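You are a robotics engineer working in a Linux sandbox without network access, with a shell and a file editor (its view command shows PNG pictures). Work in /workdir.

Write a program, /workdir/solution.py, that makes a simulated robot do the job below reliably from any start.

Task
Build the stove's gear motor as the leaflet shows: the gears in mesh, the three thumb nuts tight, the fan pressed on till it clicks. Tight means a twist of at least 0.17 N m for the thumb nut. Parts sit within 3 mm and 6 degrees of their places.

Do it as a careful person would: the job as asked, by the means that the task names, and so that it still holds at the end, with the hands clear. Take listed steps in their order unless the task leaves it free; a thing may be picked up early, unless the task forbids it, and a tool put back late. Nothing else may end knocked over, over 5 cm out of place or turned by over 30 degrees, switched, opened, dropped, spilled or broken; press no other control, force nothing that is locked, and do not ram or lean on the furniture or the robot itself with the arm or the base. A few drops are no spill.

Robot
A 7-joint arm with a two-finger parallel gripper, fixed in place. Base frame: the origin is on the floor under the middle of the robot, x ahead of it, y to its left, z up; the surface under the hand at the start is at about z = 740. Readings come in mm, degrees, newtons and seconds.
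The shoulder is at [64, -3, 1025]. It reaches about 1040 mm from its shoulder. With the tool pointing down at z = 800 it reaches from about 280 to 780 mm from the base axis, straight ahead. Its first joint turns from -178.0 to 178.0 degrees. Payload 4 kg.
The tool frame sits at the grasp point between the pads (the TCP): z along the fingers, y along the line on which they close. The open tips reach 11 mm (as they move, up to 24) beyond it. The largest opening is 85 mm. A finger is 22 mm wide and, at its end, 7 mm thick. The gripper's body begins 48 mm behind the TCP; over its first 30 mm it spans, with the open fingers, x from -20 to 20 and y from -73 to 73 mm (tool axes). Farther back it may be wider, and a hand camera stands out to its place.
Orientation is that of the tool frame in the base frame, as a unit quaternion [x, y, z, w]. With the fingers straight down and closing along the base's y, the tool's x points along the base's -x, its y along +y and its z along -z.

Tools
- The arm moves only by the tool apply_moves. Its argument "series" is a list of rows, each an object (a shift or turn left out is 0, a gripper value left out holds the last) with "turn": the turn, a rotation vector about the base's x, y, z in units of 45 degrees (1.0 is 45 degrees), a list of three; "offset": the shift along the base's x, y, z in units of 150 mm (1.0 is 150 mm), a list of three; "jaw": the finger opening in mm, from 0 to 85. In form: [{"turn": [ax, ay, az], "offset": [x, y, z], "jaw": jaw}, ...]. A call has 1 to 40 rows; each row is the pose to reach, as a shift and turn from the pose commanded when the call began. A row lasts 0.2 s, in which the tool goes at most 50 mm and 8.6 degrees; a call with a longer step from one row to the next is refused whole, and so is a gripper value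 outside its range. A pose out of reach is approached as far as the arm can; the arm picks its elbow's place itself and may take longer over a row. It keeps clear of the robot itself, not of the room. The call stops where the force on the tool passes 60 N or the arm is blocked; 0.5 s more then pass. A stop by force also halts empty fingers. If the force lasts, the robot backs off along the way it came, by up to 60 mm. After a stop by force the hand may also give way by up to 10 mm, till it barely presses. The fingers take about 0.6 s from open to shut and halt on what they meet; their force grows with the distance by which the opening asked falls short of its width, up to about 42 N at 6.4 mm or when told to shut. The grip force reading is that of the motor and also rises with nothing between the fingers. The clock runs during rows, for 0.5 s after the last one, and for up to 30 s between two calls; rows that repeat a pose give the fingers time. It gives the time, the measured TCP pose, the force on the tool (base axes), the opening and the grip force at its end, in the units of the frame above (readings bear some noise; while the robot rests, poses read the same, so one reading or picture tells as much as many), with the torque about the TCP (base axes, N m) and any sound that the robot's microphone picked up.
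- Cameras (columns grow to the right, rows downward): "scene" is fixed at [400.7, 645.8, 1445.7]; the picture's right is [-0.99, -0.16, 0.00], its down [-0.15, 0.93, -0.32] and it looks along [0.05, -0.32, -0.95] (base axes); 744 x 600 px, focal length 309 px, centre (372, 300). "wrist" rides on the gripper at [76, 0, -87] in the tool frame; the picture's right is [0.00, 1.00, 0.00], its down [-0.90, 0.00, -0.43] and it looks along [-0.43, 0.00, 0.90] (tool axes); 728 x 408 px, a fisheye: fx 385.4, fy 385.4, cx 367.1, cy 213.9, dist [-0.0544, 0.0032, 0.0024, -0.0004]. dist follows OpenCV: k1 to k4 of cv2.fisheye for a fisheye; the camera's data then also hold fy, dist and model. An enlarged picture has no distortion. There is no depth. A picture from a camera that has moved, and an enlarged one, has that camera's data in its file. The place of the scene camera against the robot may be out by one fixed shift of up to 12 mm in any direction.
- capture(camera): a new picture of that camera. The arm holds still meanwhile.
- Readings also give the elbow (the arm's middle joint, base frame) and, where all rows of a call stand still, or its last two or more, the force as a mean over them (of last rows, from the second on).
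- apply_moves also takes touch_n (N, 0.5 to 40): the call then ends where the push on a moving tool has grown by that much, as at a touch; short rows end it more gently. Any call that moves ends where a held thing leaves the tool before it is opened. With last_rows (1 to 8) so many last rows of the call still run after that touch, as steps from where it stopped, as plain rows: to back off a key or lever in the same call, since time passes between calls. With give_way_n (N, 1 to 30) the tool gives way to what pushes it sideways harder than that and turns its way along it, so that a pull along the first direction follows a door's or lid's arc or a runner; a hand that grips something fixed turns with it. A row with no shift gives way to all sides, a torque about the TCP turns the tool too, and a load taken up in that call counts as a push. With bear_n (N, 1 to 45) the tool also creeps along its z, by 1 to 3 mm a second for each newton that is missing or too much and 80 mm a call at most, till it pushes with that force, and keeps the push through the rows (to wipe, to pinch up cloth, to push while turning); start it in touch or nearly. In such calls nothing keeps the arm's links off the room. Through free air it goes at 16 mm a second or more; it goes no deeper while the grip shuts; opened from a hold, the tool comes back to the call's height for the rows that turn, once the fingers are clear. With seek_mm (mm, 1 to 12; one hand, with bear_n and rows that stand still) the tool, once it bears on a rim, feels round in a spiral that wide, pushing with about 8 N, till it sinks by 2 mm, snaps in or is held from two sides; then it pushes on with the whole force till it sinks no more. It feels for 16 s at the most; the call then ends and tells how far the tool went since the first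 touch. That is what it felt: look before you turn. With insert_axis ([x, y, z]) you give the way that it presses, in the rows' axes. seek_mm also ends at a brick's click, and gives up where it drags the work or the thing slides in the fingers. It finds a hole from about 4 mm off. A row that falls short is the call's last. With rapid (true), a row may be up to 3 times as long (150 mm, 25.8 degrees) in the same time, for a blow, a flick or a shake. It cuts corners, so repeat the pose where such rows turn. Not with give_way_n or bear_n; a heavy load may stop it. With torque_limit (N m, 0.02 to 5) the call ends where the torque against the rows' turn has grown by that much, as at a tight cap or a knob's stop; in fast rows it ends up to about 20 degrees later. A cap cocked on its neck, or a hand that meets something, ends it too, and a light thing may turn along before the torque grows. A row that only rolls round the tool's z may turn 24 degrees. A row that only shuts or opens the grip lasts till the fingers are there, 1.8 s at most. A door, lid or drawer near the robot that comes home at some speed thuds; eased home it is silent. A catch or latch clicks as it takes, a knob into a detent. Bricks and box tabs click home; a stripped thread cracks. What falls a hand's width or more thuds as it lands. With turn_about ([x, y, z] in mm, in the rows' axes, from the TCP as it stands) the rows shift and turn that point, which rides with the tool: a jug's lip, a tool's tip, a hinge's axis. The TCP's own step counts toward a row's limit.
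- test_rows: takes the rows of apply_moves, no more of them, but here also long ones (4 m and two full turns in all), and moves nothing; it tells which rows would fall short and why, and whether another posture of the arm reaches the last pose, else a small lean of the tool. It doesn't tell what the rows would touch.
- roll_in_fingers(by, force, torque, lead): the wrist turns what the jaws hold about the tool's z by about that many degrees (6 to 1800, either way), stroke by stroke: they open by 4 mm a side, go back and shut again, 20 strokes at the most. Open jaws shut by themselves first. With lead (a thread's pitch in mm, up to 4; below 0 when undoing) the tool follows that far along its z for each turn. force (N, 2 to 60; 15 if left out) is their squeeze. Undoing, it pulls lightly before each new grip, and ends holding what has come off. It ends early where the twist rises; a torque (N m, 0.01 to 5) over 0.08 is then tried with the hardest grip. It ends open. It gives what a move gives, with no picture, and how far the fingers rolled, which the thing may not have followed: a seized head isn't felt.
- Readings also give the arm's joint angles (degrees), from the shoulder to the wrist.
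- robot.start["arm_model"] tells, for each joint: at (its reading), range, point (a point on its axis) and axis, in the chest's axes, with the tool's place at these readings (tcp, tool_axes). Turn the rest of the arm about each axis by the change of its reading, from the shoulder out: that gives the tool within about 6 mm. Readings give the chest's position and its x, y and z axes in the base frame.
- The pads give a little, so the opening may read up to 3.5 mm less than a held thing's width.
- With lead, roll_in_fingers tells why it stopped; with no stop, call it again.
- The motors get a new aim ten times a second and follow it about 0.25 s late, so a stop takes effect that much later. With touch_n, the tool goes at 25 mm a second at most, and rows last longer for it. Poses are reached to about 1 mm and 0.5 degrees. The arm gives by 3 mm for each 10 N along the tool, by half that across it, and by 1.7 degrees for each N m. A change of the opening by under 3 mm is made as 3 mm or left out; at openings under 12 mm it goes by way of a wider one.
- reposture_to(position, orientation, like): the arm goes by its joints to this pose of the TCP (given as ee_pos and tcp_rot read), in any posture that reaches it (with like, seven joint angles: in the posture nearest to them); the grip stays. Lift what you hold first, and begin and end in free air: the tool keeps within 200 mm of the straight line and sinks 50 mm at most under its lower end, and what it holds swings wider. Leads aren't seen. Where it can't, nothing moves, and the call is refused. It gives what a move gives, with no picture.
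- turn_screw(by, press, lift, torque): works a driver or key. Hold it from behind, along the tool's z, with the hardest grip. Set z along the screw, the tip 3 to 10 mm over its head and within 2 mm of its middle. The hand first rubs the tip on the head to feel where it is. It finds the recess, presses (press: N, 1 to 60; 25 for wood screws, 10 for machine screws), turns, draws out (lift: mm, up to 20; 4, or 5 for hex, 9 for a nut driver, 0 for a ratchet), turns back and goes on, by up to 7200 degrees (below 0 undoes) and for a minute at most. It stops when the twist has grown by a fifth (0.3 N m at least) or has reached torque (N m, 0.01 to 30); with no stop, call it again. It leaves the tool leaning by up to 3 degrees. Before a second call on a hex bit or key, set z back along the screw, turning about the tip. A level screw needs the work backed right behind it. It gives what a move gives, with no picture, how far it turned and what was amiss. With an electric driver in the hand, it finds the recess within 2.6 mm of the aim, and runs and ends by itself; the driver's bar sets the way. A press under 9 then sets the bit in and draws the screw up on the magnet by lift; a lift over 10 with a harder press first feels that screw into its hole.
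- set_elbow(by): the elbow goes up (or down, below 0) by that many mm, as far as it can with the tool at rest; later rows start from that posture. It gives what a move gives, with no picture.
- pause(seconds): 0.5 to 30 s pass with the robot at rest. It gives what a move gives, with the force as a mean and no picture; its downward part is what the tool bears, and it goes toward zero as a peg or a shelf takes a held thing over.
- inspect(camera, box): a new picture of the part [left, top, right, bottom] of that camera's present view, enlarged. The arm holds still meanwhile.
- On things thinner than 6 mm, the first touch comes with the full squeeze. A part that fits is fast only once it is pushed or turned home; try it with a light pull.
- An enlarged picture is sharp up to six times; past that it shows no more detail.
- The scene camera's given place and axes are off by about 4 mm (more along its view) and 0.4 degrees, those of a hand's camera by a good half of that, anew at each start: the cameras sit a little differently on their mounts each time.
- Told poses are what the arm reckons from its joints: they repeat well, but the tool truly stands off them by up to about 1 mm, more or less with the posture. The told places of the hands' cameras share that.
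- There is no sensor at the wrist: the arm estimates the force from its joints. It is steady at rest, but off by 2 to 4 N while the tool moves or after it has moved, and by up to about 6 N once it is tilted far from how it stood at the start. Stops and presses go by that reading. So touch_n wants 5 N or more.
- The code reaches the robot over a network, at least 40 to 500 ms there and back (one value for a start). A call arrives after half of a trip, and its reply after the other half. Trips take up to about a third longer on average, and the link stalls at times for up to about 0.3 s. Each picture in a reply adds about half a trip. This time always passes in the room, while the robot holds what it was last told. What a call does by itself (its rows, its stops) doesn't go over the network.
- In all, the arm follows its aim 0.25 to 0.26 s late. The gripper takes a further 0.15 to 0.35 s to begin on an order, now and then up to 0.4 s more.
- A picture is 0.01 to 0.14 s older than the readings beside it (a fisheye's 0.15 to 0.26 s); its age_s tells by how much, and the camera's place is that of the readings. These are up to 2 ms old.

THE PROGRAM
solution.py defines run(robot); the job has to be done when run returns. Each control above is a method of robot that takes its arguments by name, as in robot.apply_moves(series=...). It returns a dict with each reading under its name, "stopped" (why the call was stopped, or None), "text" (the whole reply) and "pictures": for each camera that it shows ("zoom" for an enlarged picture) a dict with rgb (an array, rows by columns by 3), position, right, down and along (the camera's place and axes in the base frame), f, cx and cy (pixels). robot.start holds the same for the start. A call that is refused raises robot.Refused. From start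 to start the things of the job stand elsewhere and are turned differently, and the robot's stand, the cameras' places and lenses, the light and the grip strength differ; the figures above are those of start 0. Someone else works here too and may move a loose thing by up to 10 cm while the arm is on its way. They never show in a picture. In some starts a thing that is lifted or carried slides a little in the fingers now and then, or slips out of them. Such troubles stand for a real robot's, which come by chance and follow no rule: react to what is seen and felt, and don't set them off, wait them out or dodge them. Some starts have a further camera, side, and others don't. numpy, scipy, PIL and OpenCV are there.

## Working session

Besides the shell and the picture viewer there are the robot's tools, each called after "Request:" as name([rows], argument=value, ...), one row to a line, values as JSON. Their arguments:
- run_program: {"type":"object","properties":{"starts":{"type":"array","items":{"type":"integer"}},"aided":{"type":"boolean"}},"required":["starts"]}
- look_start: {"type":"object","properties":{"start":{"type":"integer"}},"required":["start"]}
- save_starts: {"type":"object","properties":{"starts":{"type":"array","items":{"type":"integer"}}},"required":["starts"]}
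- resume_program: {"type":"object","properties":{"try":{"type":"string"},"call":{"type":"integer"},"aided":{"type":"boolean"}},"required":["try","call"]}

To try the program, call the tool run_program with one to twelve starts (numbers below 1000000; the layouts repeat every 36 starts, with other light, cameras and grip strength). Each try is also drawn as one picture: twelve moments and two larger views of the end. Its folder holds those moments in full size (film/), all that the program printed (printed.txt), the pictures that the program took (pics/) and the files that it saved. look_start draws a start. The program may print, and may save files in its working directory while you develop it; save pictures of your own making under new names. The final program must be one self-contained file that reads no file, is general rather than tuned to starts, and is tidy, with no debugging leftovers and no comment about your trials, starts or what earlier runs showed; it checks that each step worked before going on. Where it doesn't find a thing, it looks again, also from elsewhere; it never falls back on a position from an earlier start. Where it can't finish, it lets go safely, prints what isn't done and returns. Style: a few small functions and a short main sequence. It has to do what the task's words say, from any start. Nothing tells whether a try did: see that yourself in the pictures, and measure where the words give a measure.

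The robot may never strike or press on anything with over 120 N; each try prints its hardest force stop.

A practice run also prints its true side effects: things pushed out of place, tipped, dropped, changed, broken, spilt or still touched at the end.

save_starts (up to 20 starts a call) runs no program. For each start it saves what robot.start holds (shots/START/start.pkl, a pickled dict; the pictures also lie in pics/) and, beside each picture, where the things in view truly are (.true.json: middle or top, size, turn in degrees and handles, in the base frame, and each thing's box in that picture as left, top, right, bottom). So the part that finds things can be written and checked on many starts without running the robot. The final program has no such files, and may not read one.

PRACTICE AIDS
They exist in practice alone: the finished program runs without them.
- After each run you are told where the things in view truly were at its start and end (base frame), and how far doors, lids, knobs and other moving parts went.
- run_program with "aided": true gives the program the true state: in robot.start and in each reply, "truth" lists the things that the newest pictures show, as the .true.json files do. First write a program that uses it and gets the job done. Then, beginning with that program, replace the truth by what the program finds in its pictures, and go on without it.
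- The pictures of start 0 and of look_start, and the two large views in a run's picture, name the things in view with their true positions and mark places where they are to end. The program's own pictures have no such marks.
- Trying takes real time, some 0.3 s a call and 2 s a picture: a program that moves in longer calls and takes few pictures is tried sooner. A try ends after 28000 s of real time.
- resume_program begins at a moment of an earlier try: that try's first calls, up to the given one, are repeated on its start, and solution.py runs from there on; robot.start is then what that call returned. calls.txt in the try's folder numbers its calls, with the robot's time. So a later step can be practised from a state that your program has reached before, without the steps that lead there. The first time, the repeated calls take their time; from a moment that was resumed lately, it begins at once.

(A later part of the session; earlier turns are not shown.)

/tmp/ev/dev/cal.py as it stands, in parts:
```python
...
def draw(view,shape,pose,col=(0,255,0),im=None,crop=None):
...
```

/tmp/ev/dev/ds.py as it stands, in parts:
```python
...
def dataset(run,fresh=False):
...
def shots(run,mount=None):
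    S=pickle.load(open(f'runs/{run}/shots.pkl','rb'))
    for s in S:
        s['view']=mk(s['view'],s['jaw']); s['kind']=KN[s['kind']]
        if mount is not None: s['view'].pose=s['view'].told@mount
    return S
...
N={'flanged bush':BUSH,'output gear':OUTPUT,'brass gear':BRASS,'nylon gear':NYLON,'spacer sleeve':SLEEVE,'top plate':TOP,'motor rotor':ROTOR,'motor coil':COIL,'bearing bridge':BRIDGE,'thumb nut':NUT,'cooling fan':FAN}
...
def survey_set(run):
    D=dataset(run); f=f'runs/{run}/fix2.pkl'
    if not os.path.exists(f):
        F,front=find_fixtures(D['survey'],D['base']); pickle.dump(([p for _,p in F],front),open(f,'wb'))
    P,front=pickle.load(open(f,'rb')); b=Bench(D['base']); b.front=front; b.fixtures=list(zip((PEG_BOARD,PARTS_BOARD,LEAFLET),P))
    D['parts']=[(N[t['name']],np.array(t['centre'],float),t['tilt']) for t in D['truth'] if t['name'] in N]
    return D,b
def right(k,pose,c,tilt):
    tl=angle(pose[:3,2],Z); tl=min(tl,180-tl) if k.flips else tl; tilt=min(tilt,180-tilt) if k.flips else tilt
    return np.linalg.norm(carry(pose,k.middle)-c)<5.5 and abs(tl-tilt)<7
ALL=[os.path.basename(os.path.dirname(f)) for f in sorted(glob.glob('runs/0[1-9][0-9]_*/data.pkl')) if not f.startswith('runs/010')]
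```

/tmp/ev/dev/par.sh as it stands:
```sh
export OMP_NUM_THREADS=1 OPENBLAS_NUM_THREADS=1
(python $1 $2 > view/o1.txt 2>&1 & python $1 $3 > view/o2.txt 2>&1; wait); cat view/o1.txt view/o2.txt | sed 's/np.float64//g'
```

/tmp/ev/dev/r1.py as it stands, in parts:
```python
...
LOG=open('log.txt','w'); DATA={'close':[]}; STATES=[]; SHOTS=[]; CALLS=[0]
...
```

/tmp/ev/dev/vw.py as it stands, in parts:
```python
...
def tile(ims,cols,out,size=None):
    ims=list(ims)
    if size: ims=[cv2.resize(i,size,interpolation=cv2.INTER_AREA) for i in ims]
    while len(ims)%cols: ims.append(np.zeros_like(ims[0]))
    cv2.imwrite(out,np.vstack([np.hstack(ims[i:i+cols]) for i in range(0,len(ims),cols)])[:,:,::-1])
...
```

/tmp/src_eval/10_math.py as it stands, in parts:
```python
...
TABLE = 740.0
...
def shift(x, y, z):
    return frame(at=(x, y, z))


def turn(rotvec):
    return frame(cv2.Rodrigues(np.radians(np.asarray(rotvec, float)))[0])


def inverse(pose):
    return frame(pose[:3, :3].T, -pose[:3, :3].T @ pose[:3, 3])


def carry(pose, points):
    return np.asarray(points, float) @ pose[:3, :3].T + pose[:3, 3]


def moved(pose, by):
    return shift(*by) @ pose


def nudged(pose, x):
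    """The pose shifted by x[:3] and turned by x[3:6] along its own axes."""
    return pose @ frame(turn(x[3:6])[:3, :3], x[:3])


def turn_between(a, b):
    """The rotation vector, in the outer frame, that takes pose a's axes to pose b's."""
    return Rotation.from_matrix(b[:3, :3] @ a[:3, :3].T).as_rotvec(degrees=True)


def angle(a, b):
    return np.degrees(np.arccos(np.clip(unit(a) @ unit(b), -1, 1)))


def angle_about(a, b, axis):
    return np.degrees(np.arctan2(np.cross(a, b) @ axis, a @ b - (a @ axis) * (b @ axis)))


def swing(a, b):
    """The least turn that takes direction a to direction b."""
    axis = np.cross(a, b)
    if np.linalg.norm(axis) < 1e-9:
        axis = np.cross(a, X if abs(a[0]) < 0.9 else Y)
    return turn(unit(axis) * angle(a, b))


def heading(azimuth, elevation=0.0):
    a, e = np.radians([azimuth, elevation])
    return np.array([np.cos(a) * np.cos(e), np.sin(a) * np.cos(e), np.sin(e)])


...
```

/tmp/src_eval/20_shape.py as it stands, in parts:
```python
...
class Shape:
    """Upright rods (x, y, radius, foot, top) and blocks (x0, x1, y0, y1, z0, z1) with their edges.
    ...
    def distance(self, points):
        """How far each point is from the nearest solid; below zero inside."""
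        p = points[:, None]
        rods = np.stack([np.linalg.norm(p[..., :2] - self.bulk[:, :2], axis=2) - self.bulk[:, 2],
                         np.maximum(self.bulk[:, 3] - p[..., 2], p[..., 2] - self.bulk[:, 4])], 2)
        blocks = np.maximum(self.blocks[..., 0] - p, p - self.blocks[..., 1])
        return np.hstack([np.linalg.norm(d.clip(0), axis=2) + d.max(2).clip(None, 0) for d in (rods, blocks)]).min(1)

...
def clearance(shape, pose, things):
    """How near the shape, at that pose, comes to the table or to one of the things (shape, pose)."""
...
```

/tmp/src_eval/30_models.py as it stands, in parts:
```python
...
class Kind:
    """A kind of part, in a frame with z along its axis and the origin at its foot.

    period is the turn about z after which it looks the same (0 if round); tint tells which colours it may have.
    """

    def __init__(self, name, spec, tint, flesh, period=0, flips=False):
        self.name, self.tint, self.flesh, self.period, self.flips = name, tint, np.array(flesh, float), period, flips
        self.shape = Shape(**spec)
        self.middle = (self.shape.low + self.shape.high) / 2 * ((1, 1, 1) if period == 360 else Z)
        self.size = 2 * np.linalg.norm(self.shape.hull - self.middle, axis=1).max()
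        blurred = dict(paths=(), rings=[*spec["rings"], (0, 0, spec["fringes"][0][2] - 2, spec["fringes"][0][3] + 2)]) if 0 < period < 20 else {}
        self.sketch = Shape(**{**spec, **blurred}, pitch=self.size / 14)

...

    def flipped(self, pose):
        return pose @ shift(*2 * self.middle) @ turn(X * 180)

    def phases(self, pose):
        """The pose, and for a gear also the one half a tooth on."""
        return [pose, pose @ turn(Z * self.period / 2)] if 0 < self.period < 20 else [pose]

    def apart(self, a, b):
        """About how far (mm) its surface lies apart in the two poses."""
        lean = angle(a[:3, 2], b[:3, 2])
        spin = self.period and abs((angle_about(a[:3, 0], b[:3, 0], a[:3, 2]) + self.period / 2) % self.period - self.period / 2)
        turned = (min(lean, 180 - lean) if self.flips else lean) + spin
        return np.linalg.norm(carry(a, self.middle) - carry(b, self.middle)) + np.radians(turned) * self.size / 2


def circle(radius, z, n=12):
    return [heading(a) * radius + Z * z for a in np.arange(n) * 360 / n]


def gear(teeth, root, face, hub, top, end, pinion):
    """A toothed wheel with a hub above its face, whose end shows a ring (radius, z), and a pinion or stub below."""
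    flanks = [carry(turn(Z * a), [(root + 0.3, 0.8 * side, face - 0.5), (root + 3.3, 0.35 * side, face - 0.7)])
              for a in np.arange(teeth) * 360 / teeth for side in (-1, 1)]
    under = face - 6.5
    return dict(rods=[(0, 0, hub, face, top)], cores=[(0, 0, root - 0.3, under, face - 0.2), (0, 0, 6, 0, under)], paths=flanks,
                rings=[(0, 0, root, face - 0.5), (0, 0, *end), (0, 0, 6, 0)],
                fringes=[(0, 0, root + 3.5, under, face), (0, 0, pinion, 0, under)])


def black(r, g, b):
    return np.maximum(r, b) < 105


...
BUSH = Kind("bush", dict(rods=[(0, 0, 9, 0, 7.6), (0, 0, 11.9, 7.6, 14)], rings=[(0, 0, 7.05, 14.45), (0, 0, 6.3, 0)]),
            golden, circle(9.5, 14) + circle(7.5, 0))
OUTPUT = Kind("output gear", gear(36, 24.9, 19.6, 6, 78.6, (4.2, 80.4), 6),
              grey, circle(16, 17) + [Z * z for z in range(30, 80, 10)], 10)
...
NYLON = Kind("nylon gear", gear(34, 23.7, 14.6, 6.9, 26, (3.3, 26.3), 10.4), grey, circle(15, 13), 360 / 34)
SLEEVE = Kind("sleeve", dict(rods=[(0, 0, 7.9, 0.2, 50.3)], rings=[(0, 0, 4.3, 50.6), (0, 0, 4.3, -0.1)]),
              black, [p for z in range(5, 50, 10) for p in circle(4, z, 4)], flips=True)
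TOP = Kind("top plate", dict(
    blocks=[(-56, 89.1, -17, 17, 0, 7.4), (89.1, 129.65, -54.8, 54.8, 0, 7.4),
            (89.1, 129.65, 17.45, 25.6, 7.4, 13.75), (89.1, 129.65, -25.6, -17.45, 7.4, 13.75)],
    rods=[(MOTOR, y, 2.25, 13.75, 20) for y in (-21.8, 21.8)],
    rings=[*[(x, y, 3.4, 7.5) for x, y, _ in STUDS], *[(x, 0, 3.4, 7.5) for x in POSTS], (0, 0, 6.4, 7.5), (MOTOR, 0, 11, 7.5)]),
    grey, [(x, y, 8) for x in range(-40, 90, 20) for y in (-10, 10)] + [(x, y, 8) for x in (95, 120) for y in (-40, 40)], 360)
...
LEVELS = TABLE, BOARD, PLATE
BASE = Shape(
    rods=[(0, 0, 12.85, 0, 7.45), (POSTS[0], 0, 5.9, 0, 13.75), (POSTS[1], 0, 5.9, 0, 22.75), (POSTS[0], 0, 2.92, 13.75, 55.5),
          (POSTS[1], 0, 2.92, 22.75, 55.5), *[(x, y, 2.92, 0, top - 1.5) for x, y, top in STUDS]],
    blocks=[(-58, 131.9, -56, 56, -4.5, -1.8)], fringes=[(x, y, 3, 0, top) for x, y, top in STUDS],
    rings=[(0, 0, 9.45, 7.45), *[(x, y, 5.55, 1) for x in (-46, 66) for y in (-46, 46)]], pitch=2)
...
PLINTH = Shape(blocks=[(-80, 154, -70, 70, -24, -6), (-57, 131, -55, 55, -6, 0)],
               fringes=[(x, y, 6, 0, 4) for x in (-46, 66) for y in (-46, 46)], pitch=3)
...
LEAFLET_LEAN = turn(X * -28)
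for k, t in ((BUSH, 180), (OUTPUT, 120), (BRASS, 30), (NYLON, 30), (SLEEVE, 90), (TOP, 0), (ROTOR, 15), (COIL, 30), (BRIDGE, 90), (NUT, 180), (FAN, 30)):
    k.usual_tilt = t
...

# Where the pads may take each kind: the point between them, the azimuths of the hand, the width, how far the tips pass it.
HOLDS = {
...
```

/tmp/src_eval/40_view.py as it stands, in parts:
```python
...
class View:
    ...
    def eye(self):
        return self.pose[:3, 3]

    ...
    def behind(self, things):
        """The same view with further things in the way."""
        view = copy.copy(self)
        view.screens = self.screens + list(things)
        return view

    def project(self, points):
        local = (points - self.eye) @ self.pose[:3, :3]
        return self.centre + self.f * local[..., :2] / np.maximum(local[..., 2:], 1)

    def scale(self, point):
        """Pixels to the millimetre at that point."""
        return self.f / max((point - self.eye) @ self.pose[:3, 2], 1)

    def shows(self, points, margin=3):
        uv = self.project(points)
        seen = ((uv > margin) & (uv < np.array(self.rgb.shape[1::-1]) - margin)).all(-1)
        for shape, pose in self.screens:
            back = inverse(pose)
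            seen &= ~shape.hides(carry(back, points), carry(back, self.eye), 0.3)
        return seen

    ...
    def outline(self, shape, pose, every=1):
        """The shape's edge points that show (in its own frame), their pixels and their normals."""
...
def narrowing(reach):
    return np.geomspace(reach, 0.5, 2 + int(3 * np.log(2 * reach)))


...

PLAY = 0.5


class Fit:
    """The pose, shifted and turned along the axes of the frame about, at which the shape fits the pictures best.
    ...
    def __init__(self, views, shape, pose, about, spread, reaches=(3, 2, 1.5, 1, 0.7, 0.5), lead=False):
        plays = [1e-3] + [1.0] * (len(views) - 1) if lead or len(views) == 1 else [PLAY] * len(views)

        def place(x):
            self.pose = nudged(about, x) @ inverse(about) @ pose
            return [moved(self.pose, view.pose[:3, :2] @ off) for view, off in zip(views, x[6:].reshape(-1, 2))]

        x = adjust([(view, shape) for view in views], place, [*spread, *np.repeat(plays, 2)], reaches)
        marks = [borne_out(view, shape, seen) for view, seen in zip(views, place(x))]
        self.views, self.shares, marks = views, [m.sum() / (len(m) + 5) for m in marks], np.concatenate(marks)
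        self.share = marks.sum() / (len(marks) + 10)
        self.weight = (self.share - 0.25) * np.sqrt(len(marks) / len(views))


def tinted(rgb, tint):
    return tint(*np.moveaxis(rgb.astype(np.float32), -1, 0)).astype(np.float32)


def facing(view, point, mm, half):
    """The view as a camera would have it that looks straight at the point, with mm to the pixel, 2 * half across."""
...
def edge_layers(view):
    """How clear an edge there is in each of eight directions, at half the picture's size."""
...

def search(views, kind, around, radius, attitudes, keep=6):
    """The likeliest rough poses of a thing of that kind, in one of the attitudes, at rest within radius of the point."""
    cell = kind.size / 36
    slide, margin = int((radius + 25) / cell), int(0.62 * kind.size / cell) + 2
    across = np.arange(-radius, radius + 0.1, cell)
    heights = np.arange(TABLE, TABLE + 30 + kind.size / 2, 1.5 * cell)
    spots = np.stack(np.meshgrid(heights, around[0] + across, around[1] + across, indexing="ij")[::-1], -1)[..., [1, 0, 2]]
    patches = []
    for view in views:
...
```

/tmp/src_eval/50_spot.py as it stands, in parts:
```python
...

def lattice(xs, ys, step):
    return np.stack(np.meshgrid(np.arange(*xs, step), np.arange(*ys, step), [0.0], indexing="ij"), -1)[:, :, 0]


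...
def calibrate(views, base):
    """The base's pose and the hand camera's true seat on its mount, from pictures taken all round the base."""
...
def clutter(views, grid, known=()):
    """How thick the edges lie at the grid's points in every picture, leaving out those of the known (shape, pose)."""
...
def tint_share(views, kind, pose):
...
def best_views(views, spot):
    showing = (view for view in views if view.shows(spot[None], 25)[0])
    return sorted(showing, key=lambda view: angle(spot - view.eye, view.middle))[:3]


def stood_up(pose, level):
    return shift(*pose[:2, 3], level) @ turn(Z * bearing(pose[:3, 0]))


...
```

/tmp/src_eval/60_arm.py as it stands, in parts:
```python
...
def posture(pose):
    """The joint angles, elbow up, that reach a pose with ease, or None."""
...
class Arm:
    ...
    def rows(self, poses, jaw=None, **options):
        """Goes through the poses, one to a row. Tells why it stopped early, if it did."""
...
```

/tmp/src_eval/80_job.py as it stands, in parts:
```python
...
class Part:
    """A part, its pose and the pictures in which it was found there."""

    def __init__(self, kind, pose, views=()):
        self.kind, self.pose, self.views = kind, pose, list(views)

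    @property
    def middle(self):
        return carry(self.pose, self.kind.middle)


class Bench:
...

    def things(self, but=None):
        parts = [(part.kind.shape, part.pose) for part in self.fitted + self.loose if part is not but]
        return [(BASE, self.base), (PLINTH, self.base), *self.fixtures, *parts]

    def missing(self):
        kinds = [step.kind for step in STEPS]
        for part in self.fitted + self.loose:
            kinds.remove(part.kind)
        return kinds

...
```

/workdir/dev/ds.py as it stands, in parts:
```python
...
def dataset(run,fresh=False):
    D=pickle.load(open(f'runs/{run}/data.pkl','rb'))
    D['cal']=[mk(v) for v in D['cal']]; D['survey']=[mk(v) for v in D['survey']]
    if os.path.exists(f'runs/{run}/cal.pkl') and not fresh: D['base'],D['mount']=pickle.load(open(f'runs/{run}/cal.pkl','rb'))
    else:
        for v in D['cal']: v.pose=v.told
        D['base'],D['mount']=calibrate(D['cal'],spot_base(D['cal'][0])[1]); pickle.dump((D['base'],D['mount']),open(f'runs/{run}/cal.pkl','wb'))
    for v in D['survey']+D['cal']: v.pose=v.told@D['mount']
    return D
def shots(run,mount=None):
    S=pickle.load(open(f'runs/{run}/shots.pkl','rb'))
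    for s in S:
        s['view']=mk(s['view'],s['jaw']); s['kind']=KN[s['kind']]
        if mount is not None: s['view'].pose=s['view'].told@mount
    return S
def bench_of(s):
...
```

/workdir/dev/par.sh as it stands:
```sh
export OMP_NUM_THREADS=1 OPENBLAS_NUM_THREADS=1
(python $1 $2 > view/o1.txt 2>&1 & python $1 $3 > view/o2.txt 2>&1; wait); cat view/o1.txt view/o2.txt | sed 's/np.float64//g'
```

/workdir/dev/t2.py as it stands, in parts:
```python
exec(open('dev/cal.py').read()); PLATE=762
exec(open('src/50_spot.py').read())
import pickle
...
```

```bash
cd /workdir; pkill -f dev/t8.py; python - <<'E'
s=open('src/40_view.py').read()
a=s.index('def search(')
s=s[:a]+'''def search(views, kind, around, radius, attitudes, highest):
    """The likeliest rough poses, upright and not, of a thing of that kind in one of the attitudes.

    Its middle is within radius of the point, and its foot at most highest above the table.
    """
    cell, around = max(kind.size / 36, highest / 100), np.r_[around[:2], TABLE + highest / 2 + 3]
    slide, margin = int((radius + 12 + highest / 2) / cell), int(0.62 * kind.size / cell) + 2
    across = np.arange(-radius, radius + 0.1, cell)
    heights = np.arange(TABLE, TABLE + highest + 4 + kind.size / 2, 1.5 * cell)
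    spots = np.stack(np.meshgrid(heights, around[0] + across, around[1] + across, indexing="ij"), -1)[..., [1, 2, 0]]
    patches = []
    for view in views:
        patch = facing(view, around, cell / 2, 2 * (slide + margin))
        layers = np.concatenate([edge_layers(patch), tinted(patch.rgb, kind.tint)[None, ::2, ::2]])
        cells = np.rint((patch.project(spots) - patch.centre) / 2 + slide).astype(int).clip(0, 2 * slide - 1)
        patches.append((patch, sliding_window_view(layers, (2 * slide, 2 * slide), (1, 2)), cells[..., 1] * 2 * slide + cells[..., 0]))
    found = []
    for attitude in attitudes:
        pose = shift(*around) @ attitude @ shift(*-kind.middle)
        feet = heights - around[2] + carry(pose, kind.shape.hull)[:, 2].min() - TABLE
        levels = np.flatnonzero((feet > -cell) & (feet < highest + cell))
        total = np.zeros((len(levels), len(across), len(across)), np.float32)
        for patch, windows, cells in patches:
            _, uv, normals = patch.outline(kind.sketch, pose)
            bins = np.rint(np.arctan2(normals[:, 1], normals[:, 0]) * 8 / np.pi).astype(int) % 8
            u, v = (np.rint(uv / 2).astype(int) - slide).clip(0, 2 * margin).T
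            score = windows[bins, v, u].sum(0) / (len(uv) + 5)
            u, v = (np.rint(patch.project(carry(pose, kind.flesh)) / 2).astype(int) - slide).clip(0, 2 * margin).T
            total += (score + 0.4 * windows[8, v, u].mean(0)).ravel()[cells[levels]]
        level, i, j = np.unravel_index(total.argmax(), total.shape)
        found.append((total.max(), moved(pose, spots[levels[level], i, j] - around)))
    found.sort(key=lambda one: -one[0])
    best = {True: [], False: []}
    for score, pose in found:
        group = best[tilt(pose) < 20]
        if score > 0.75 * found[0][0] and len(group) < 2 and all(kind.apart(pose, other) > 3.5 * cell for other in group):
            group.append(pose)
    return best[True] + best[False]
'''
s=s.replace('''PLAY = 0.5


''','').replace('else [PLAY] * len','else [0.5] * len')
s=s.replace('''        self.weight = (self.share - 0.25) * np.sqrt(len(marks) / len(views))''','''        self.weight = (self.share - 0.25) * np.sqrt(len(marks) / len(views))''')
open('src/40_view.py','w').write(s)

s=open('src/10_math.py').read()
s=s.replace('''def angle_about(''','''def tilt(pose):
    return angle(pose[:3, 2], Z)


def angle_about(''')
open('src/10_math.py','w').write(s)

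s=open('src/30_models.py').read()
a=s.index('for k, t in ((BUSH'); b=s.index('# Where the pads')
s=s[:a]+'\n'+s[b:]
a=s.index('        blurred = dict'); b=s.index('    def flipped')
s=s[:a]+'''        self.sketch = Shape(**{**spec, **(sketch or {})}, pitch=self.size / 14)

    def attitudes(self, most_tilt, step=15):
        """Turns that cover the ways in which it may lie."""
        return [turn(heading(azimuth) * lean) @ turn(Z * yaw)
                for lean in range(0, min(most_tilt, 90 if self.flips else 180) + 1, step)
                for azimuth in np.linspace(0, 360, max(1, round(360 * np.sin(np.radians(lean)) / step)), endpoint=False)
                for yaw in range(0, max(int(self.period), 1), 10)]

'''+s[b:]
s=s.replace('period=0, flips=False):','period=0, flips=False, sketch=None):')
s=s.replace('''tint tells which colours it may have.
''','''tint tells which colours it may have
    at the points of its flesh; sketch, how its outline is simplified for a rough search.
''')
a=s.index('def gear('); b=s.index('def black(')
s=s[:a]+'''def gear(name, tint, flesh, teeth, root, face, hub, top, end, pinion):
    """A toothed wheel with a hub above its face, whose end shows a ring (radius, z), and a pinion or stub below."""
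    flanks = [carry(turn(Z * a), [(root + 0.3, 0.8 * side, face - 0.5), (root + 3.3, 0.35 * side, face - 0.7)])
              for a in np.arange(teeth) * 360 / teeth for side in (-1, 1)]
    under, rings = face - 6.5, [(0, 0, root, face - 0.5), (0, 0, *end), (0, 0, 6, 0)]
    spec = dict(rods=[(0, 0, hub, face, top)], cores=[(0, 0, root - 0.3, under, face - 0.2), (0, 0, 6, 0, under)],
                paths=flanks, rings=rings, fringes=[(0, 0, root + 3.5, under, face), (0, 0, pinion, 0, under)])
    return Kind(name, spec, tint, flesh, 360 / teeth, sketch=dict(paths=(), rings=[*rings, (0, 0, root + 1.5, under + 2)]))


'''+s[b:]
a=s.index('OUTPUT = Kind'); b=s.index('SLEEVE = Kind')
s=s[:a]+'''OUTPUT = gear("output gear", grey, circle(16, 17) + [Z * z for z in range(30, 80, 10)], 36, 24.9, 19.6, 6, 78.6, (4.2, 80.4), 6)
BRASS = gear("brass gear", golden, circle(16, 14), 36, 25, 15.8, 7, 35.3, (3.7, 35.6), 10.4)
NYLON = gear("nylon gear", grey, circle(15, 13), 34, 23.7, 14.6, 6.9, 26, (3.3, 26.3), 10.4)
'''+s[b:]
open('src/30_models.py','w').write(s)

s=open('src/50_spot.py').read()
a=s.index('def stood_up(')
s=s[:a]+'''def stood_up(kind, pose, level):
    """The pose set upright on that level, with its middle over the same spot."""
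    upright = swing(pose[:3, 2], Z) @ pose
    return moved(upright, np.r_[(carry(pose, kind.middle) - carry(upright, kind.middle))[:2], level - upright[2, 3]])


def polished(views, kind, rough):
    """The best fit that a rough pose leads to; one that stands on a level surface is favoured."""
    reaches, fits = narrowing(kind.size / 16 + 1.5), []
    for pose in kind.phases(rough):
        middle = carry(pose, kind.middle)
        fits.append(Fit(views, kind.shape, pose, shift(*middle), (10, 10, 10, 15, 15, 15), reaches))
        for level in LEVELS:
            if tilt(pose) < 33 and abs(middle[2] - kind.middle[2] - level) < 4 + kind.size / 9:
                upright = stood_up(kind, pose, level)
                fits.append(Fit(views, kind.shape, upright, upright, (10, 10, 0.01, 0.01, 0.01, 15), reaches))
                fits[-1].weight *= 1.08
    return max(fits, key=lambda fit: fit.weight)


def identify(bench, views, spot, thorough, highest=26):
    """The missing part that, at rest over the spot, accounts best for the pictures; or None."""
    views, parts = [view.behind(bench.parts()) for view in best_views(views, spot)], []
    patches = [facing(view, spot, 1, 20 + highest // 2).rgb for view in views]
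    for kind in dict.fromkeys(bench.missing()):
        if len(views) < 2 or max(tinted(patch, kind.tint).sum() for patch in patches) < 60:
            continue
        attitudes = kind.attitudes(180 if thorough or kind.period < 20 else 15 if kind is TOP else 30)
        for rough in search(views, kind, spot, max(kind.size / 2 + 8, highest / 3), attitudes, highest):
            fit = polished(views, kind, rough)
            if (fit.share > 0.47 and tint_share(views, kind, fit.pose) > 0.2 and clearance(kind.shape, fit.pose, bench.parts()) > -4
                    and -10 < clearance(kind.shape, fit.pose, bench.things()) < 4):
                parts.append(Part(kind, fit.pose, views, fit.share, fit.weight))
    return max(parts, key=lambda part: part.weight, default=None)


def find_parts(bench, views):
    """Adds to the loose parts those of the missing ones that the pictures show: the clear finds first."""
    grid, doubtful = bench.grid(TABLE + 16), []
    for thorough in (False, True)[len(bench.missing()) < 3:]:
        busy = cv2.GaussianBlur(clutter(views, grid, bench.things()), (0, 0), 3)
        while bench.missing() and busy.max() > 0.02:
            spot = grid.reshape(-1, 3)[busy.argmax()]
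            busy[np.linalg.norm(grid - spot, axis=2) < 20] = 0
            part = identify(bench, views, spot, thorough)
            DEBUG(spot, part, thorough)  #dev
            if part and part.share > SURE:
                bench.loose.append(part)
                close = np.linalg.norm(grid - part.middle, axis=2) < part.kind.size / 2 + 30
                busy[close] *= part.kind.shape.distance(carry(inverse(part.pose), grid[close])) > 16
            elif part:
                doubtful.append(part)
    for spot in carry(bench.base, lattice((-50, 140), (-35, 40), 62)).reshape(-1, 3) + Z * 40:
        part = bench.missing() and identify(bench, views, spot, True, 130)
        DEBUG(spot, part, 2)  #dev
        if part and part.share > SURE:
            bench.loose.append(part)
    for part in sorted(doubtful, key=lambda part: -part.share):
        if part.kind in bench.missing() and clearance(part.kind.shape, part.pose, bench.parts()) > -4:
            bench.loose.append(part)
'''
s=s.replace('''def lattice(xs''','''SURE = 0.58  # the share of a part's edges that the pictures bear out where there is no doubt of it


def lattice(xs''')
open('src/50_spot.py','w').write(s)
s=open('src/80_job.py').read()
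s=s.replace('''    """A part, its pose and the pictures in which it was found there."""

    def __init__(self, kind, pose, views=()):
        self.kind, self.pose, self.views = kind, pose, list(views)
''','''    """A part, its pose, the pictures in which it was found there and how well it fitted them."""

    def __init__(self, kind, pose, views=(), share=1.0, weight=0.0):
        self.kind, self.pose, self.views, self.share, self.weight = kind, pose, list(views), share, weight
        self.seen_close = False
''')
s=s.replace('''    def things(self, but=None):
        parts = [(part.kind.shape, part.pose) for part in self.fitted + self.loose if part is not but]
        return [(BASE, self.base), (PLINTH, self.base), *self.fixtures, *parts]
''','''    def parts(self, but=None):
        return [(part.kind.shape, part.pose) for part in self.fitted + self.loose if part is not but]

    def things(self, but=None):
        return [(BASE, self.base), (PLINTH, self.base), *self.fixtures, *self.parts(but)]
''')
open('src/80_job.py','w').write(s)
E
cat > dev/t8.py <<'E'
"full find_parts"
exec(open('dev/ds.py').read())
def DEBUG(spot,part,th): LOG.append((spot,part,th))
runs=ALL[int(sys.argv[1])::2] if sys.argv[1].isdigit() else sys.argv[1].split(',')
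for run in runs:
    D,b=survey_set(run); t0=time.time(); LOG=[]
    find_parts(b,D['survey']); found=b.loose
    out=[f'MISS {k.name} t{tl}' for k,c,tl in D['parts'] if not any(f.kind is k and right(k,f.pose,c,tl) for f in found)]
    for f in found:
        m=f.middle; k,c,tl=min(D['parts'],key=lambda p:np.linalg.norm(p[1]-m))
        if k is not f.kind or not right(k,f.pose,c,tl): out.append(f'FALSE {f.kind.name} {f.share:.2f} t{tilt(f.pose):.0f} near {k.name} {np.linalg.norm(c-m):.0f}')
    print(run,len(found),f'{time.time()-t0:.0f}s sp',[sum(t==i for _,_,t in LOG) for i in (0,1)],*out,*[f'low:{f.kind.name} {f.share:.2f}' for f in found if f.share<.6],
      *[f'rej:{o.kind.name} {o.share:.2f}' for sp,o,_ in LOG if o and o not in found],flush=True)
E
sed -i 's/^def right(k,pose,c,tilt):/def right(k,pose,c,tilt):/' dev/ds.py
sh dev/par.sh dev/t8.py 011_start22,011_start29 011_start27,011_start10
```

```text
011_start22 15 72s sp [16, 0] FALSE bush 0.78 t0 near rotor 69
011_start29 15 79s sp [26, 0] rej:nut 0.51
011_start27 15 247s sp [99, 75] low:sleeve 0.57 low:bush 0.56 rej:nylon gear 0.55 rej:sleeve 0.51 rej:bush 0.49 rej:sleeve 0.51 rej:bush 0.56 rej:bush 0.56 rej:bush 0.56 rej:bush 0.52 rej:bush 0.56 rej:bush 0.55 rej:bush 0.56 rej:bush 0.56 rej:sleeve 0.51 rej:bush 0.49 rej:sleeve 0.51 rej:bush 0.56 rej:bush 0.56 rej:bush 0.56 rej:bush 0.47 rej:bush 0.56 rej:sleeve 0.55 rej:sleeve 0.57 rej:bush 0.55 rej:bush 0.56
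011_start10 15 123s sp [107, 1] rej:bridge 0.47 rej:bridge 0.49
```

```bash
cd /workdir; cat > dev/t19.py <<'E'
exec(open('dev/ds.py').read())
ims=[]
for a in sys.argv[1:]:
    run,name,*tl=a.split(':'); D,b=survey_set(run)
    for k,c,tl_ in [p for p in D['parts'] if p[0].name.startswith(name) and (not tl or p[2]==int(tl[0]))]:
        spot=np.r_[c[:2],TABLE+16]; near=best_views(D['survey'],spot); b.missing=lambda:[k]
        f=identify(b,near,spot,True)
        print(a,c,f and (round(f.share,2),f.middle-c,tilt(f.pose)))
        for v in (near*2)[:3]:
            im=draw(v,k.shape,f.pose) if f else v.rgb; uv=v.project(c); h=(k.size*.6+8)*v.scale(c); s=260/(2*h)
            ims.append(cv2.warpAffine(im,np.array([[s,0,130-s*uv[0]],[0,s,130-s*uv[1]]]),(260,260)))
tile(ims,6,'view/a.png')
E
python dev/t19.py 011_start27:bush 011_start27:sleeve
cat > dev/t22.py <<'E'
exec(open('dev/ds.py').read())
ims=[]
for run in ALL:
    D,b=survey_set(run); g=b.grid(TABLE+16); busy=cv2.GaussianBlur(clutter(D['survey'],g,b.things()),(0,0),3)
    at=[]; m=busy.copy()
    for k,c,t in D['parts']:
        d=np.linalg.norm(g[...,:2]-c[:2],axis=2); at.append((busy[d<k.size/2].max(),k.name)); m[d<k.size/2+25]=0
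    print(run,[(round(float(a),3),n) for a,n in sorted(at)[:2]],'rest',m.max().round(3),(m>.02).sum(),(m>.04).sum())
    if run in('011_start27','011_start10'): ims.append(cv2.cvtColor((busy.T[::-1]*1500).clip(0,255).astype('u1'),cv2.COLOR_GRAY2RGB)[:270])
tile(ims,2,'view/b.png')
E
python dev/t22.py; python - <<'E'
import cv2,numpy as np
a,b=cv2.imread('/workdir/view/a.png'),cv2.imread('/workdir/view/b.png'); b=cv2.resize(b,(a.shape[1],int(b.shape[0]*a.shape[1]/b.shape[1]))); cv2.imwrite('/workdir/view/a.png',np.vstack([a,b]))
E
```

```text
011_start27:bush [176. 478. 747.] (np.float64(0.56), array([1.99, 1.8 , 0.22]), np.float64(8.872676000826597e-06))
011_start27:sleeve [359. 648. 748.] (np.float64(0.79), array([-0.62, -0.63,  0.13]), np.float64(89.6267795451662))
011_start27:sleeve [308. 247. 765.] (np.float64(0.71), array([0.84, 0.03, 0.25]), np.float64(0.0001226703686283624))
011_start27:sleeve [426. 344. 758.] (np.float64(0.51), array([-1.29, -0.66,  0.77]), np.float64(60.2141044551881))
011_start0 [(0.092, 'sleeve'), (0.102, 'sleeve')] rest 0.086 914 144
011_start10 [(0.109, 'sleeve'), (0.139, 'nylon gear')] rest 0.122 26466 1414
011_start13 [(0.119, 'nylon gear'), (0.12, 'sleeve')] rest 0.115 2754 628
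011_start2 [(0.121, 'top plate'), (0.123, 'sleeve')] rest 0.103 2446 586
011_start21 [(0.105, 'sleeve'), (0.13, 'top plate')] rest 0.112 1363 357
011_start22 [(0.107, 'nut'), (0.108, 'sleeve')] rest 0.197 1158 387
011_start27 [(0.074, 'sleeve'), (0.139, 'nylon gear')] rest 0.11 2588 522
011_start29 [(0.095, 'nut'), (0.109, 'top plate')] rest 0.115 22155 482
011_start31 [(0.115, 'sleeve'), (0.131, 'bridge')] rest 0.106 1132 437
011_start35 [(0.08, 'sleeve'), (0.114, 'nylon gear')] rest 0.11 1145 362
011_start4 [(0.061, 'nut'), (0.117, 'nylon gear')] rest 0.1 15982 328
011_start7 [(0.08, 'nut'), (0.116, 'sleeve')] rest 0.122 25630 452
012_start24 [(0.124, 'sleeve'), (0.138, 'nut')] rest 0.116 2652 1215
012_start5 [(0.1, 'brass gear'), (0.137, 'bridge')] rest 0.113 1750 571
012_start8 [(0.101, 'sleeve'), (0.104, 'sleeve')] rest 0.103 1229 346
013_start12 [(0.1, 'bridge'), (0.118, 'nylon gear')] rest 0.111 1930 693
013_start3 [(0.089, 'nut'), (0.138, 'sleeve')] rest 0.103 14567 403
013_start8 [(0.103, 'sleeve'), (0.107, 'sleeve')] rest 0.1 1244 344
016_start18 [(0.113, 'nut'), (0.13, 'sleeve')] rest 0.085 1804 161
017_start38 [(0.112, 'sleeve'), (0.123, 'nylon gear')] rest 0.095 2009 410
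017_start40 [(0.086, 'nut'), (0.127, 'sleeve')] rest 0.103 16496 572
017_start43 [(0.085, 'nut'), (0.108, 'sleeve')] rest 0.116 1965 440
017_start45 [(0.094, 'sleeve'), (0.135, 'sleeve')] rest 0.107 25467 22097
017_start46 [(0.112, 'sleeve'), (0.143, 'nut')] rest 0.111 24931 773
017_start61 [(0.114, 'nylon gear'), (0.127, 'sleeve')] rest 0.109 2042 516
017_start62 [(0.117, 'coil'), (0.118, 'sleeve')] rest 0.101 1752 374
017_start65 [(0.066, 'nut'), (0.124, 'bridge')] rest 0.119 21289 634
```

View /workdir/view/a.png

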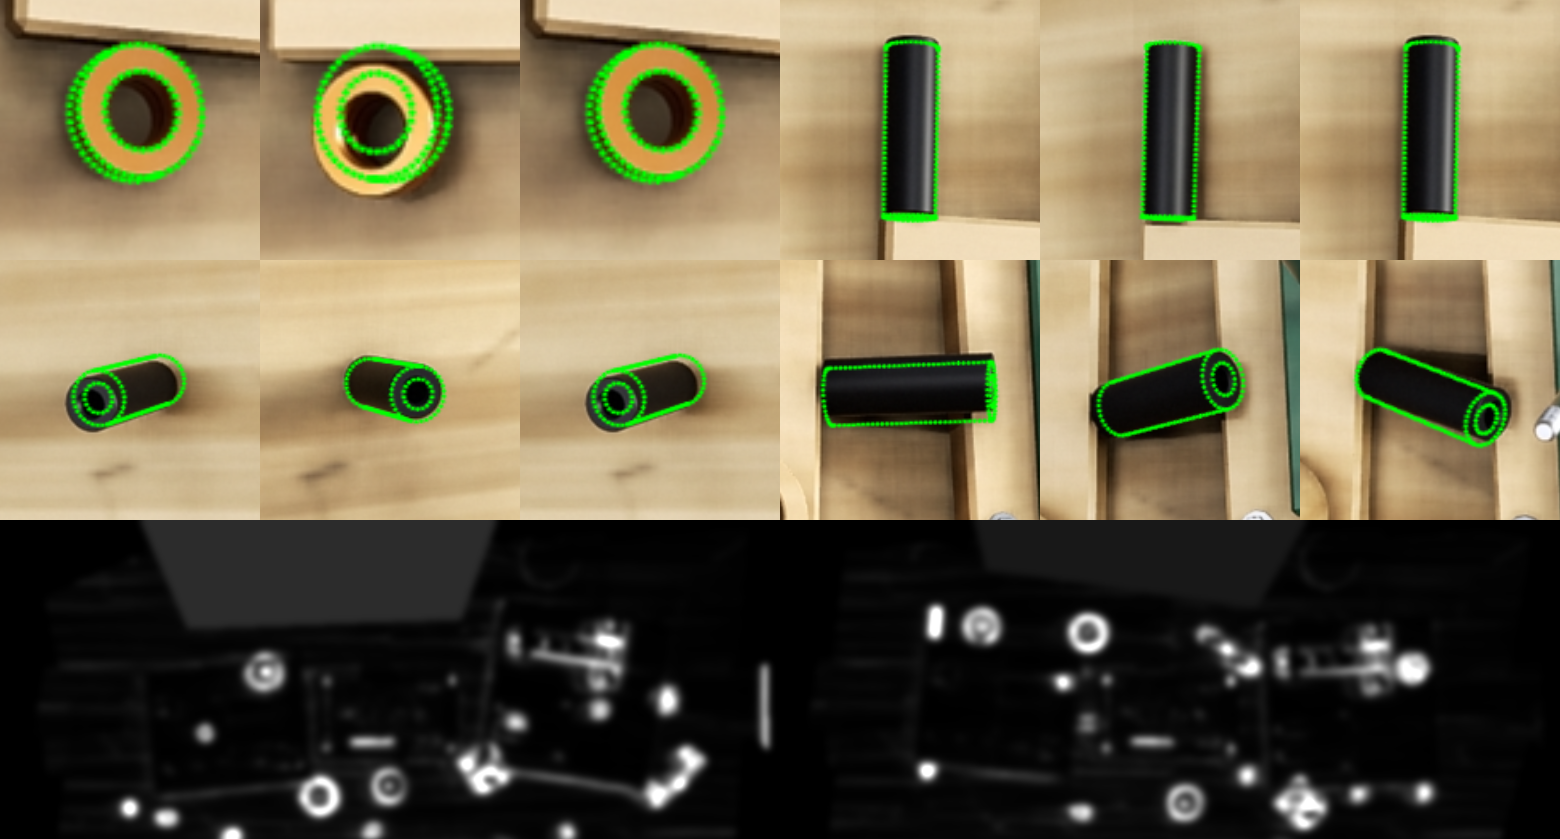

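```bash
cd /workdir; cat > dev/t23.py <<'E'
"per-view offsets against truth"
exec(open('dev/ds.py').read())
for run in ALL[int(sys.argv[1]):14:2]:
    D,b=survey_set(run); rows=[]
    for t in D['truth']:
        if t['name'] not in N or t['tilt']>0: continue
        k=N[t['name']]; c=np.array(t['centre'],float)
        if k.period: continue
        p=shift(c[0],c[1],t['foot_top_z'][0])
        for v in D['survey']:
            if v.shows(c[None],40)[0]:
                f=Fit([v],k.shape,p,p,(4,4,.01,.01,.01,.01),narrowing(5))
                if f.share>.62: rows.append((v,c,v.project(carry(f.pose,k.middle))))
    for v in D['survey']:
        c=carry(D['base'],(37,0,0))
    def res(x): 
        out=[]
        for v,c,uv in rows:
            w=copy.copy(v); w.pose=nudged(v.pose,x[:6]); w.f=v.f*(1+x[6]/100); out.append((w.project(c)-uv)/v.scale(c))
        return np.ravel(out)
    from scipy.optimize import least_squares
    sd=np.array([2.5,2.5,2.5,.3,.3,.3,.5])
    r=least_squares(lambda x:np.r_[res(x),.7*x/sd],np.zeros(7),loss='soft_l1')
    print(run,len(rows),'rms',res(np.zeros(7)).std().round(2),'max',abs(res(np.zeros(7))).max().round(1),'->',res(r.x).std().round(2),abs(res(r.x)).max().round(1),r.x,'mount',D['mount'][:3,3],turn_between(np.eye(4),D['mount']))
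E
sh dev/par.sh dev/t23.py 0 1
```

```text
011_start0 18 rms 0.81 max 2.0 -> 0.5 1.0 [-0.78 -0.03 -0.15 -0.04 -0.01 -0.09  0.11] mount [ 0.24 -2.4  -0.21] [-0.08  0.03 -0.  ]
011_start13 20 rms 0.49 max 1.6 -> 0.46 1.0 [-1.24  0.05  0.2   0.06  0.09 -0.03 -0.09] mount [ 1.09 -0.71  2.58] [ 0.02 -0.23 -0.02]
011_start21 20 rms 0.49 max 1.0 -> 0.35 1.1 [-0.34 -0.22  0.44 -0.07 -0.   -0.05 -0.07] mount [-0.22  0.69 -1.52] [ 0.23  0.14 -0.03]
011_start27 13 rms 1.38 max 2.8 -> 1.06 3.3 [ 0.07 -0.18  1.03  0.1   0.12  0.26  0.18] mount [ 0.17  0.02 -0.22] [-0.03 -0.05  0.17]
011_start31 18 rms 0.81 max 2.6 -> 0.42 0.9 [-1.04 -1.86  0.29  0.01  0.07 -0.14 -0.08] mount [2.56 1.05 0.38] [-0.04 -0.03  0.24]
011_start4 21 rms 1.07 max 1.9 -> 0.36 1.1 [ 0.4  -0.55  0.04  0.07  0.07 -0.12 -0.13] mount [ 0.81  1.07 -2.18] [-0.02 -0.07  0.15]
012_start24 23 rms 0.7 max 1.4 -> 0.44 1.0 [ 0.08  0.3  -0.25  0.03  0.06 -0.32  0.06] mount [-0.03 -1.58 -1.46] [-0.07  0.    0.08]
011_start10 27 rms 0.74 max 2.5 -> 0.49 1.3 [ 0.21 -0.75  0.39  0.04 -0.04 -0.18 -0.09] mount [0.8  0.28 2.64] [ 0.16 -0.17 -0.09]
011_start2 18 rms 0.97 max 2.1 -> 0.52 1.6 [-0.42 -2.17 -0.1  -0.11  0.09  0.01  0.01] mount [-1.93  2.65 -0.87] [-0.07  0.14  0.16]
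011_start22 22 rms 0.73 max 1.8 -> 0.37 0.9 [-0.59  0.36  0.83 -0.03  0.01 -0.02 -0.05] mount [-0.74  1.89  2.47] [-0.1   0.04 -0.02]
011_start29 22 rms 0.93 max 2.0 -> 0.64 1.8 [-0.74  0.67  0.78 -0.    0.12 -0.22 -0.08] mount [ 0.99 -1.45  2.3 ] [-0.    0.03 -0.18]
011_start35 21 rms 0.41 max 1.9 -> 0.38 0.8 [-1.17 -0.55  0.66  0.06  0.01 -0.05 -0.06] mount [-0.39 -1.16 -3.78] [-0.2  -0.13 -0.06]
011_start7 21 rms 0.77 max 1.9 -> 0.29 0.9 [ 1.35 -0.07 -0.01  0.04 -0.05  0.02 -0.02] mount [ 0.14 -2.13  4.02] [-0.18 -0.23  0.01]
012_start5 16 rms 0.71 max 1.9 -> 0.4 0.9 [ 0.67 -0.13 -0.02  0.02  0.03  0.08  0.09] mount [-2.85 -1.71  5.17] [-0.12  0.18  0.23]
```

```bash
cd /workdir; python - <<'E'
s=open('dev/t23.py').read()
s=s.replace("    print(run,len(rows)","""    for v in D['survey']+D['cal']: v.pose=v.told
    vs=D['cal']+[v for v in D['survey'] if v.shows(carry(D['base'],BASE.points)).mean()>.3]
    base,mount=calibrate(vs,D['base']); old=D['mount']
    for v in D['survey']: v.pose=v.told@mount
    e=res(np.zeros(7)); 
    for v in D['survey']: v.pose=v.told@old
    print('   joint',len(vs),e.std().round(2),abs(e).max().round(1),(inverse(old)@mount)[:3,3],turn_between(np.eye(4),inverse(old)@mount))
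    print(run,len(rows)""").replace(",'mount',D['mount'][:3,3],turn_between(np.eye(4),D['mount'])","")
open('dev/t23.py','w').write(s)
E
sh dev/par.sh dev/t23.py 0 1
```

```text
   joint 12 0.74 2.0 [-0.11 -0.05 -0.03] [-0.03  0.01  0.02]
011_start0 18 rms 0.81 max 2.0 -> 0.5 1.0 [-0.78 -0.03 -0.15 -0.04 -0.01 -0.09  0.11]
   joint 12 0.52 1.7 [-0.15 -0.14 -0.11] [-0.02  0.03 -0.14]
011_start13 20 rms 0.49 max 1.6 -> 0.46 1.0 [-1.24  0.05  0.2   0.06  0.09 -0.03 -0.09]
   joint 12 0.52 1.0 [-0.19 -0.02  0.02] [ 0.01  0.02 -0.01]
011_start21 20 rms 0.49 max 1.0 -> 0.35 1.1 [-0.34 -0.22  0.44 -0.07 -0.   -0.05 -0.07]
   joint 12 1.43 2.9 [ 0.73  0.22 -0.12] [ 0.03 -0.19  0.42]
011_start27 13 rms 1.38 max 2.8 -> 1.06 3.3 [ 0.07 -0.18  1.03  0.1   0.12  0.26  0.18]
   joint 12 0.63 2.6 [-0.25 -0.36  0.05] [-0.03  0.09 -0.25]
011_start31 18 rms 0.81 max 2.6 -> 0.42 0.9 [-1.04 -1.86  0.29  0.01  0.07 -0.14 -0.08]
   joint 12 0.9 1.7 [-0.45  0.02  0.02] [ 0.03  0.09 -0.11]
011_start4 21 rms 1.07 max 1.9 -> 0.36 1.1 [ 0.4  -0.55  0.04  0.07  0.07 -0.12 -0.13]
   joint 12 0.46 1.0 [-0.57 -0.02 -0.01] [ 0.    0.13 -0.27]
012_start24 23 rms 0.7 max 1.4 -> 0.44 1.0 [ 0.08  0.3  -0.25  0.03  0.06 -0.32  0.06]
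   joint 12 0.57 2.1 [-0.51 -0.4  -0.12] [-0.04  0.12 -0.16]
011_start10 27 rms 0.74 max 2.5 -> 0.49 1.3 [ 0.21 -0.75  0.39  0.04 -0.04 -0.18 -0.09]
   joint 12 0.95 2.2 [-0.63 -0.01 -0.12] [-0.01  0.12 -0.08]
011_start2 18 rms 0.97 max 2.1 -> 0.52 1.6 [-0.42 -2.17 -0.1  -0.11  0.09  0.01  0.01]
   joint 12 0.73 1.9 [-0.3  -0.1   0.05] [-0.01  0.05 -0.02]
011_start22 22 rms 0.73 max 1.8 -> 0.37 0.9 [-0.59  0.36  0.83 -0.03  0.01 -0.02 -0.05]
   joint 12 0.97 2.0 [-0.58  0.44 -0.28] [ 0.09  0.1  -0.11]
011_start29 22 rms 0.93 max 2.0 -> 0.64 1.8 [-0.74  0.67  0.78 -0.    0.12 -0.22 -0.08]
   joint 12 0.4 1.8 [ 0.06 -0.17  0.06] [-0.01 -0.02 -0.03]
011_start35 21 rms 0.41 max 1.9 -> 0.38 0.8 [-1.17 -0.55  0.66  0.06  0.01 -0.05 -0.06]
   joint 12 0.62 1.8 [-0.29 -0.02 -0.16] [0.01 0.07 0.  ]
011_start7 21 rms 0.77 max 1.9 -> 0.29 0.9 [ 1.35 -0.07 -0.01  0.04 -0.05  0.02 -0.02]
   joint 12 0.72 1.9 [-0.05  0.03 -0.02] [-0.    0.01  0.  ]
012_start5 16 rms 0.71 max 1.9 -> 0.4 0.9 [ 0.67 -0.13 -0.02  0.02  0.03  0.08  0.09]
```

```bash
cd /workdir; cat > dev/t24.py <<'E'
exec(open('dev/ds.py').read())
for run in ['011_start27','011_start29','017_start65','017_start40','016_start18']:
    D=dataset(run); rel=[inverse(v.tool)@v.told for v in D['cal']+D['survey']]
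    m=np.median([r[:3,3] for r in rel],0)
    print(run,np.array([np.linalg.norm(r[:3,3]-m) for r in rel]).max().round(2),np.array([np.linalg.norm(turn_between(rel[0],r)) for r in rel]).max().round(2))
D,b=survey_set('011_start27')
for t in D['truth']:
    if t['name'] not in N or t['tilt']>0 or N[t['name']].period: continue
    k=N[t['name']]; c=np.array(t['centre'],float); p=shift(c[0],c[1],t['foot_top_z'][0])
    for i,v in enumerate(D['survey']):
        if v.shows(c[None],40)[0]:
            f=Fit([v],k.shape,p,p,(4,4,.01,.01,.01,.01),narrowing(5)); print(k.name,i,round(f.share,2),(f.pose[:3,3]-p[:3,3])[:2],posture(v.tool).round())
E
python dev/t24.py
```

```text
011_start27 1.85 0.32
011_start29 0.84 0.2
017_start65 3.0 0.19
017_start40 2.59 0.11
016_start18 1.98 0.17
bush 0 0.8 [1.93 1.82] [106.  28.   0.  78.  24.  84. -66.]
bush 1 0.74 [-1.02  0.27] [ 58.  -4.   0. 119. -18.  47.  -8.]
sleeve 2 0.85 [1.13 1.01] [ 80.   3.   0. 113.  28.  65. -48.]
sleeve 3 0.88 [-2.23  0.56] [  5.   6.   0. 109. -27.  66.  45.]
rotor 12 0.82 [-1.74 -0.44] [ 22.  32.   0.  70. -24.  71.  23.]
rotor 13 0.74 [0.01 0.79] [ 65.  30.   0.  75.  26.  68. -29.]
nut 6 0.75 [-2.06  1.21] [-10.  21.   0.  90.  -4.  44.  57.]
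nut 7 0.69 [-2.17  1.02] [-27.  53.   0.  28. -22.  96.  49.]
nut 4 0.82 [-0.45  1.01] [ 24.  -2.   0. 118.  17.  42.  10.]
nut 6 0.71 [-2.72  0.66] [-10.  21.   0.  90.  -4.  44.  57.]
nut 7 0.78 [-3.17  0.66] [-27.  53.   0.  28. -22.  96.  49.]
nut 4 0.74 [-0.87  0.78] [ 24.  -2.   0. 118.  17.  42.  10.]
nut 5 0.69 [-1.76  0.19] [-17.  34.   0.  67. -23.  87.  58.]
```

```bash
cd /workdir; cat > dev/t24.py <<'E'
exec(open('dev/ds.py').read())
for run in ['017_start65','017_start40','016_start18','017_start43']:
    D=dataset(run); rel=[inverse(v.tool)@v.told for v in D['cal']+D['survey']]
    m=np.median([r[:3,3] for r in rel],0)
    print(run,m,np.array([np.linalg.norm(r[:3,3]-m) for r in rel]).round(1))
    S=shots(run)
    for tag in('pick','sight','seated'): print('  ',tag,np.array([np.linalg.norm((inverse(s['view'].tool)@s['view'].told)[:3,3]-m) for s in S if s['tag']==tag]).round(1))
E
python dev/t24.py; sed -n 1,16p runs/017_start65/calls.txt | cut -c1-260
```

```text
017_start65 [ 74.31  -0.2  -86.53] [0.5 1.6 1.2 3.  0.5 0.5 0.4 0.3 0.6 0.2 0.5 0.2 0.2 0.3 0.5 0.6 0.5 0.4 0.7 0.2]
   pick [0.4 0.5 1.1 1.  0.9 0.9 1.1 0.9 0.7 1. ]
   sight [1.3]
   seated [1.1]
017_start40 [ 74.7    0.72 -86.43] [0.3 1.4 1.4 2.6 0.4 0.6 0.6 0.4 0.8 0.7 0.5 0.4 0.4 0.6 0.5 0.7 0.8 0.4 0.3 0.2]
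   pick [0.7 0.8 1.5 1.8 1.6 1.7 1.8 2.1 2.  1.7]
   sight []
   seated []
016_start18 [ 75.03  -0.62 -86.62] [0.4 1.4 0.7 2.  0.7 0.8 0.4 0.7 0.5 0.3 0.6 0.4 0.2 0.4 0.7 0.7 0.4 0.5 0.6 0.4]
   pick [0.6 0.9 0.4 1.4 0.8 0.5 0.8 1.2 0.6 1.3 1.1 0.7 0.5 0.4 0.6 0.6]
   sight [0.9 0.8 0.5 0.5 0.6 0.3 0.6 1.3 0.3 1.6 0.3 0.7 0.1 0.5 0.5]
   seated [0.8 0.5 1.1 1.1 0.9 0.8 0.7 1.2 0.3 1.4 0.4 1.3 1.4 1.7 0.5]
017_start43 [ 76.14   0.29 -86.22] [0.5 0.3 0.5 1.2 0.4 0.6 0.4 0.6 0.3 0.5 0.5 0.3 0.1 0.4 0.2 0.2 0.2 0.7 0.5 0.6]
   pick [1.  0.9 1.3 0.5 0.2 0.9 0.6 0.7 0.5 0.8 0.9 0.3 0.8 0.7 1.  0.8 0.6 1.1 0.5]
   sight [0.5 0.6 0.8 0.5 0.7 0.4 0.6 1.1 0.2 1.1 0.5 0.7 0.4 0.6 0.4]
   seated [0.7 0.4 0.4 0.3 0.5 0.4 0.8 0.8 0.5 0.9 0.4 1.4 0.4 1.6 0.4]
1 8.4 s reposture_to
2 9.4 s apply_moves
3 12.2 s apply_moves
4 12.5 s inspect
5 13.5 s apply_moves
6 17.0 s apply_moves
7 17.2 s inspect
8 18.2 s apply_moves
9 22.9 s apply_moves
10 23.1 s inspect
11 24.4 s apply_moves
12 32.1 s apply_moves
13 32.3 s inspect
14 35.4 s apply_moves
15 41.5 s apply_moves
16 41.7 s inspect
```

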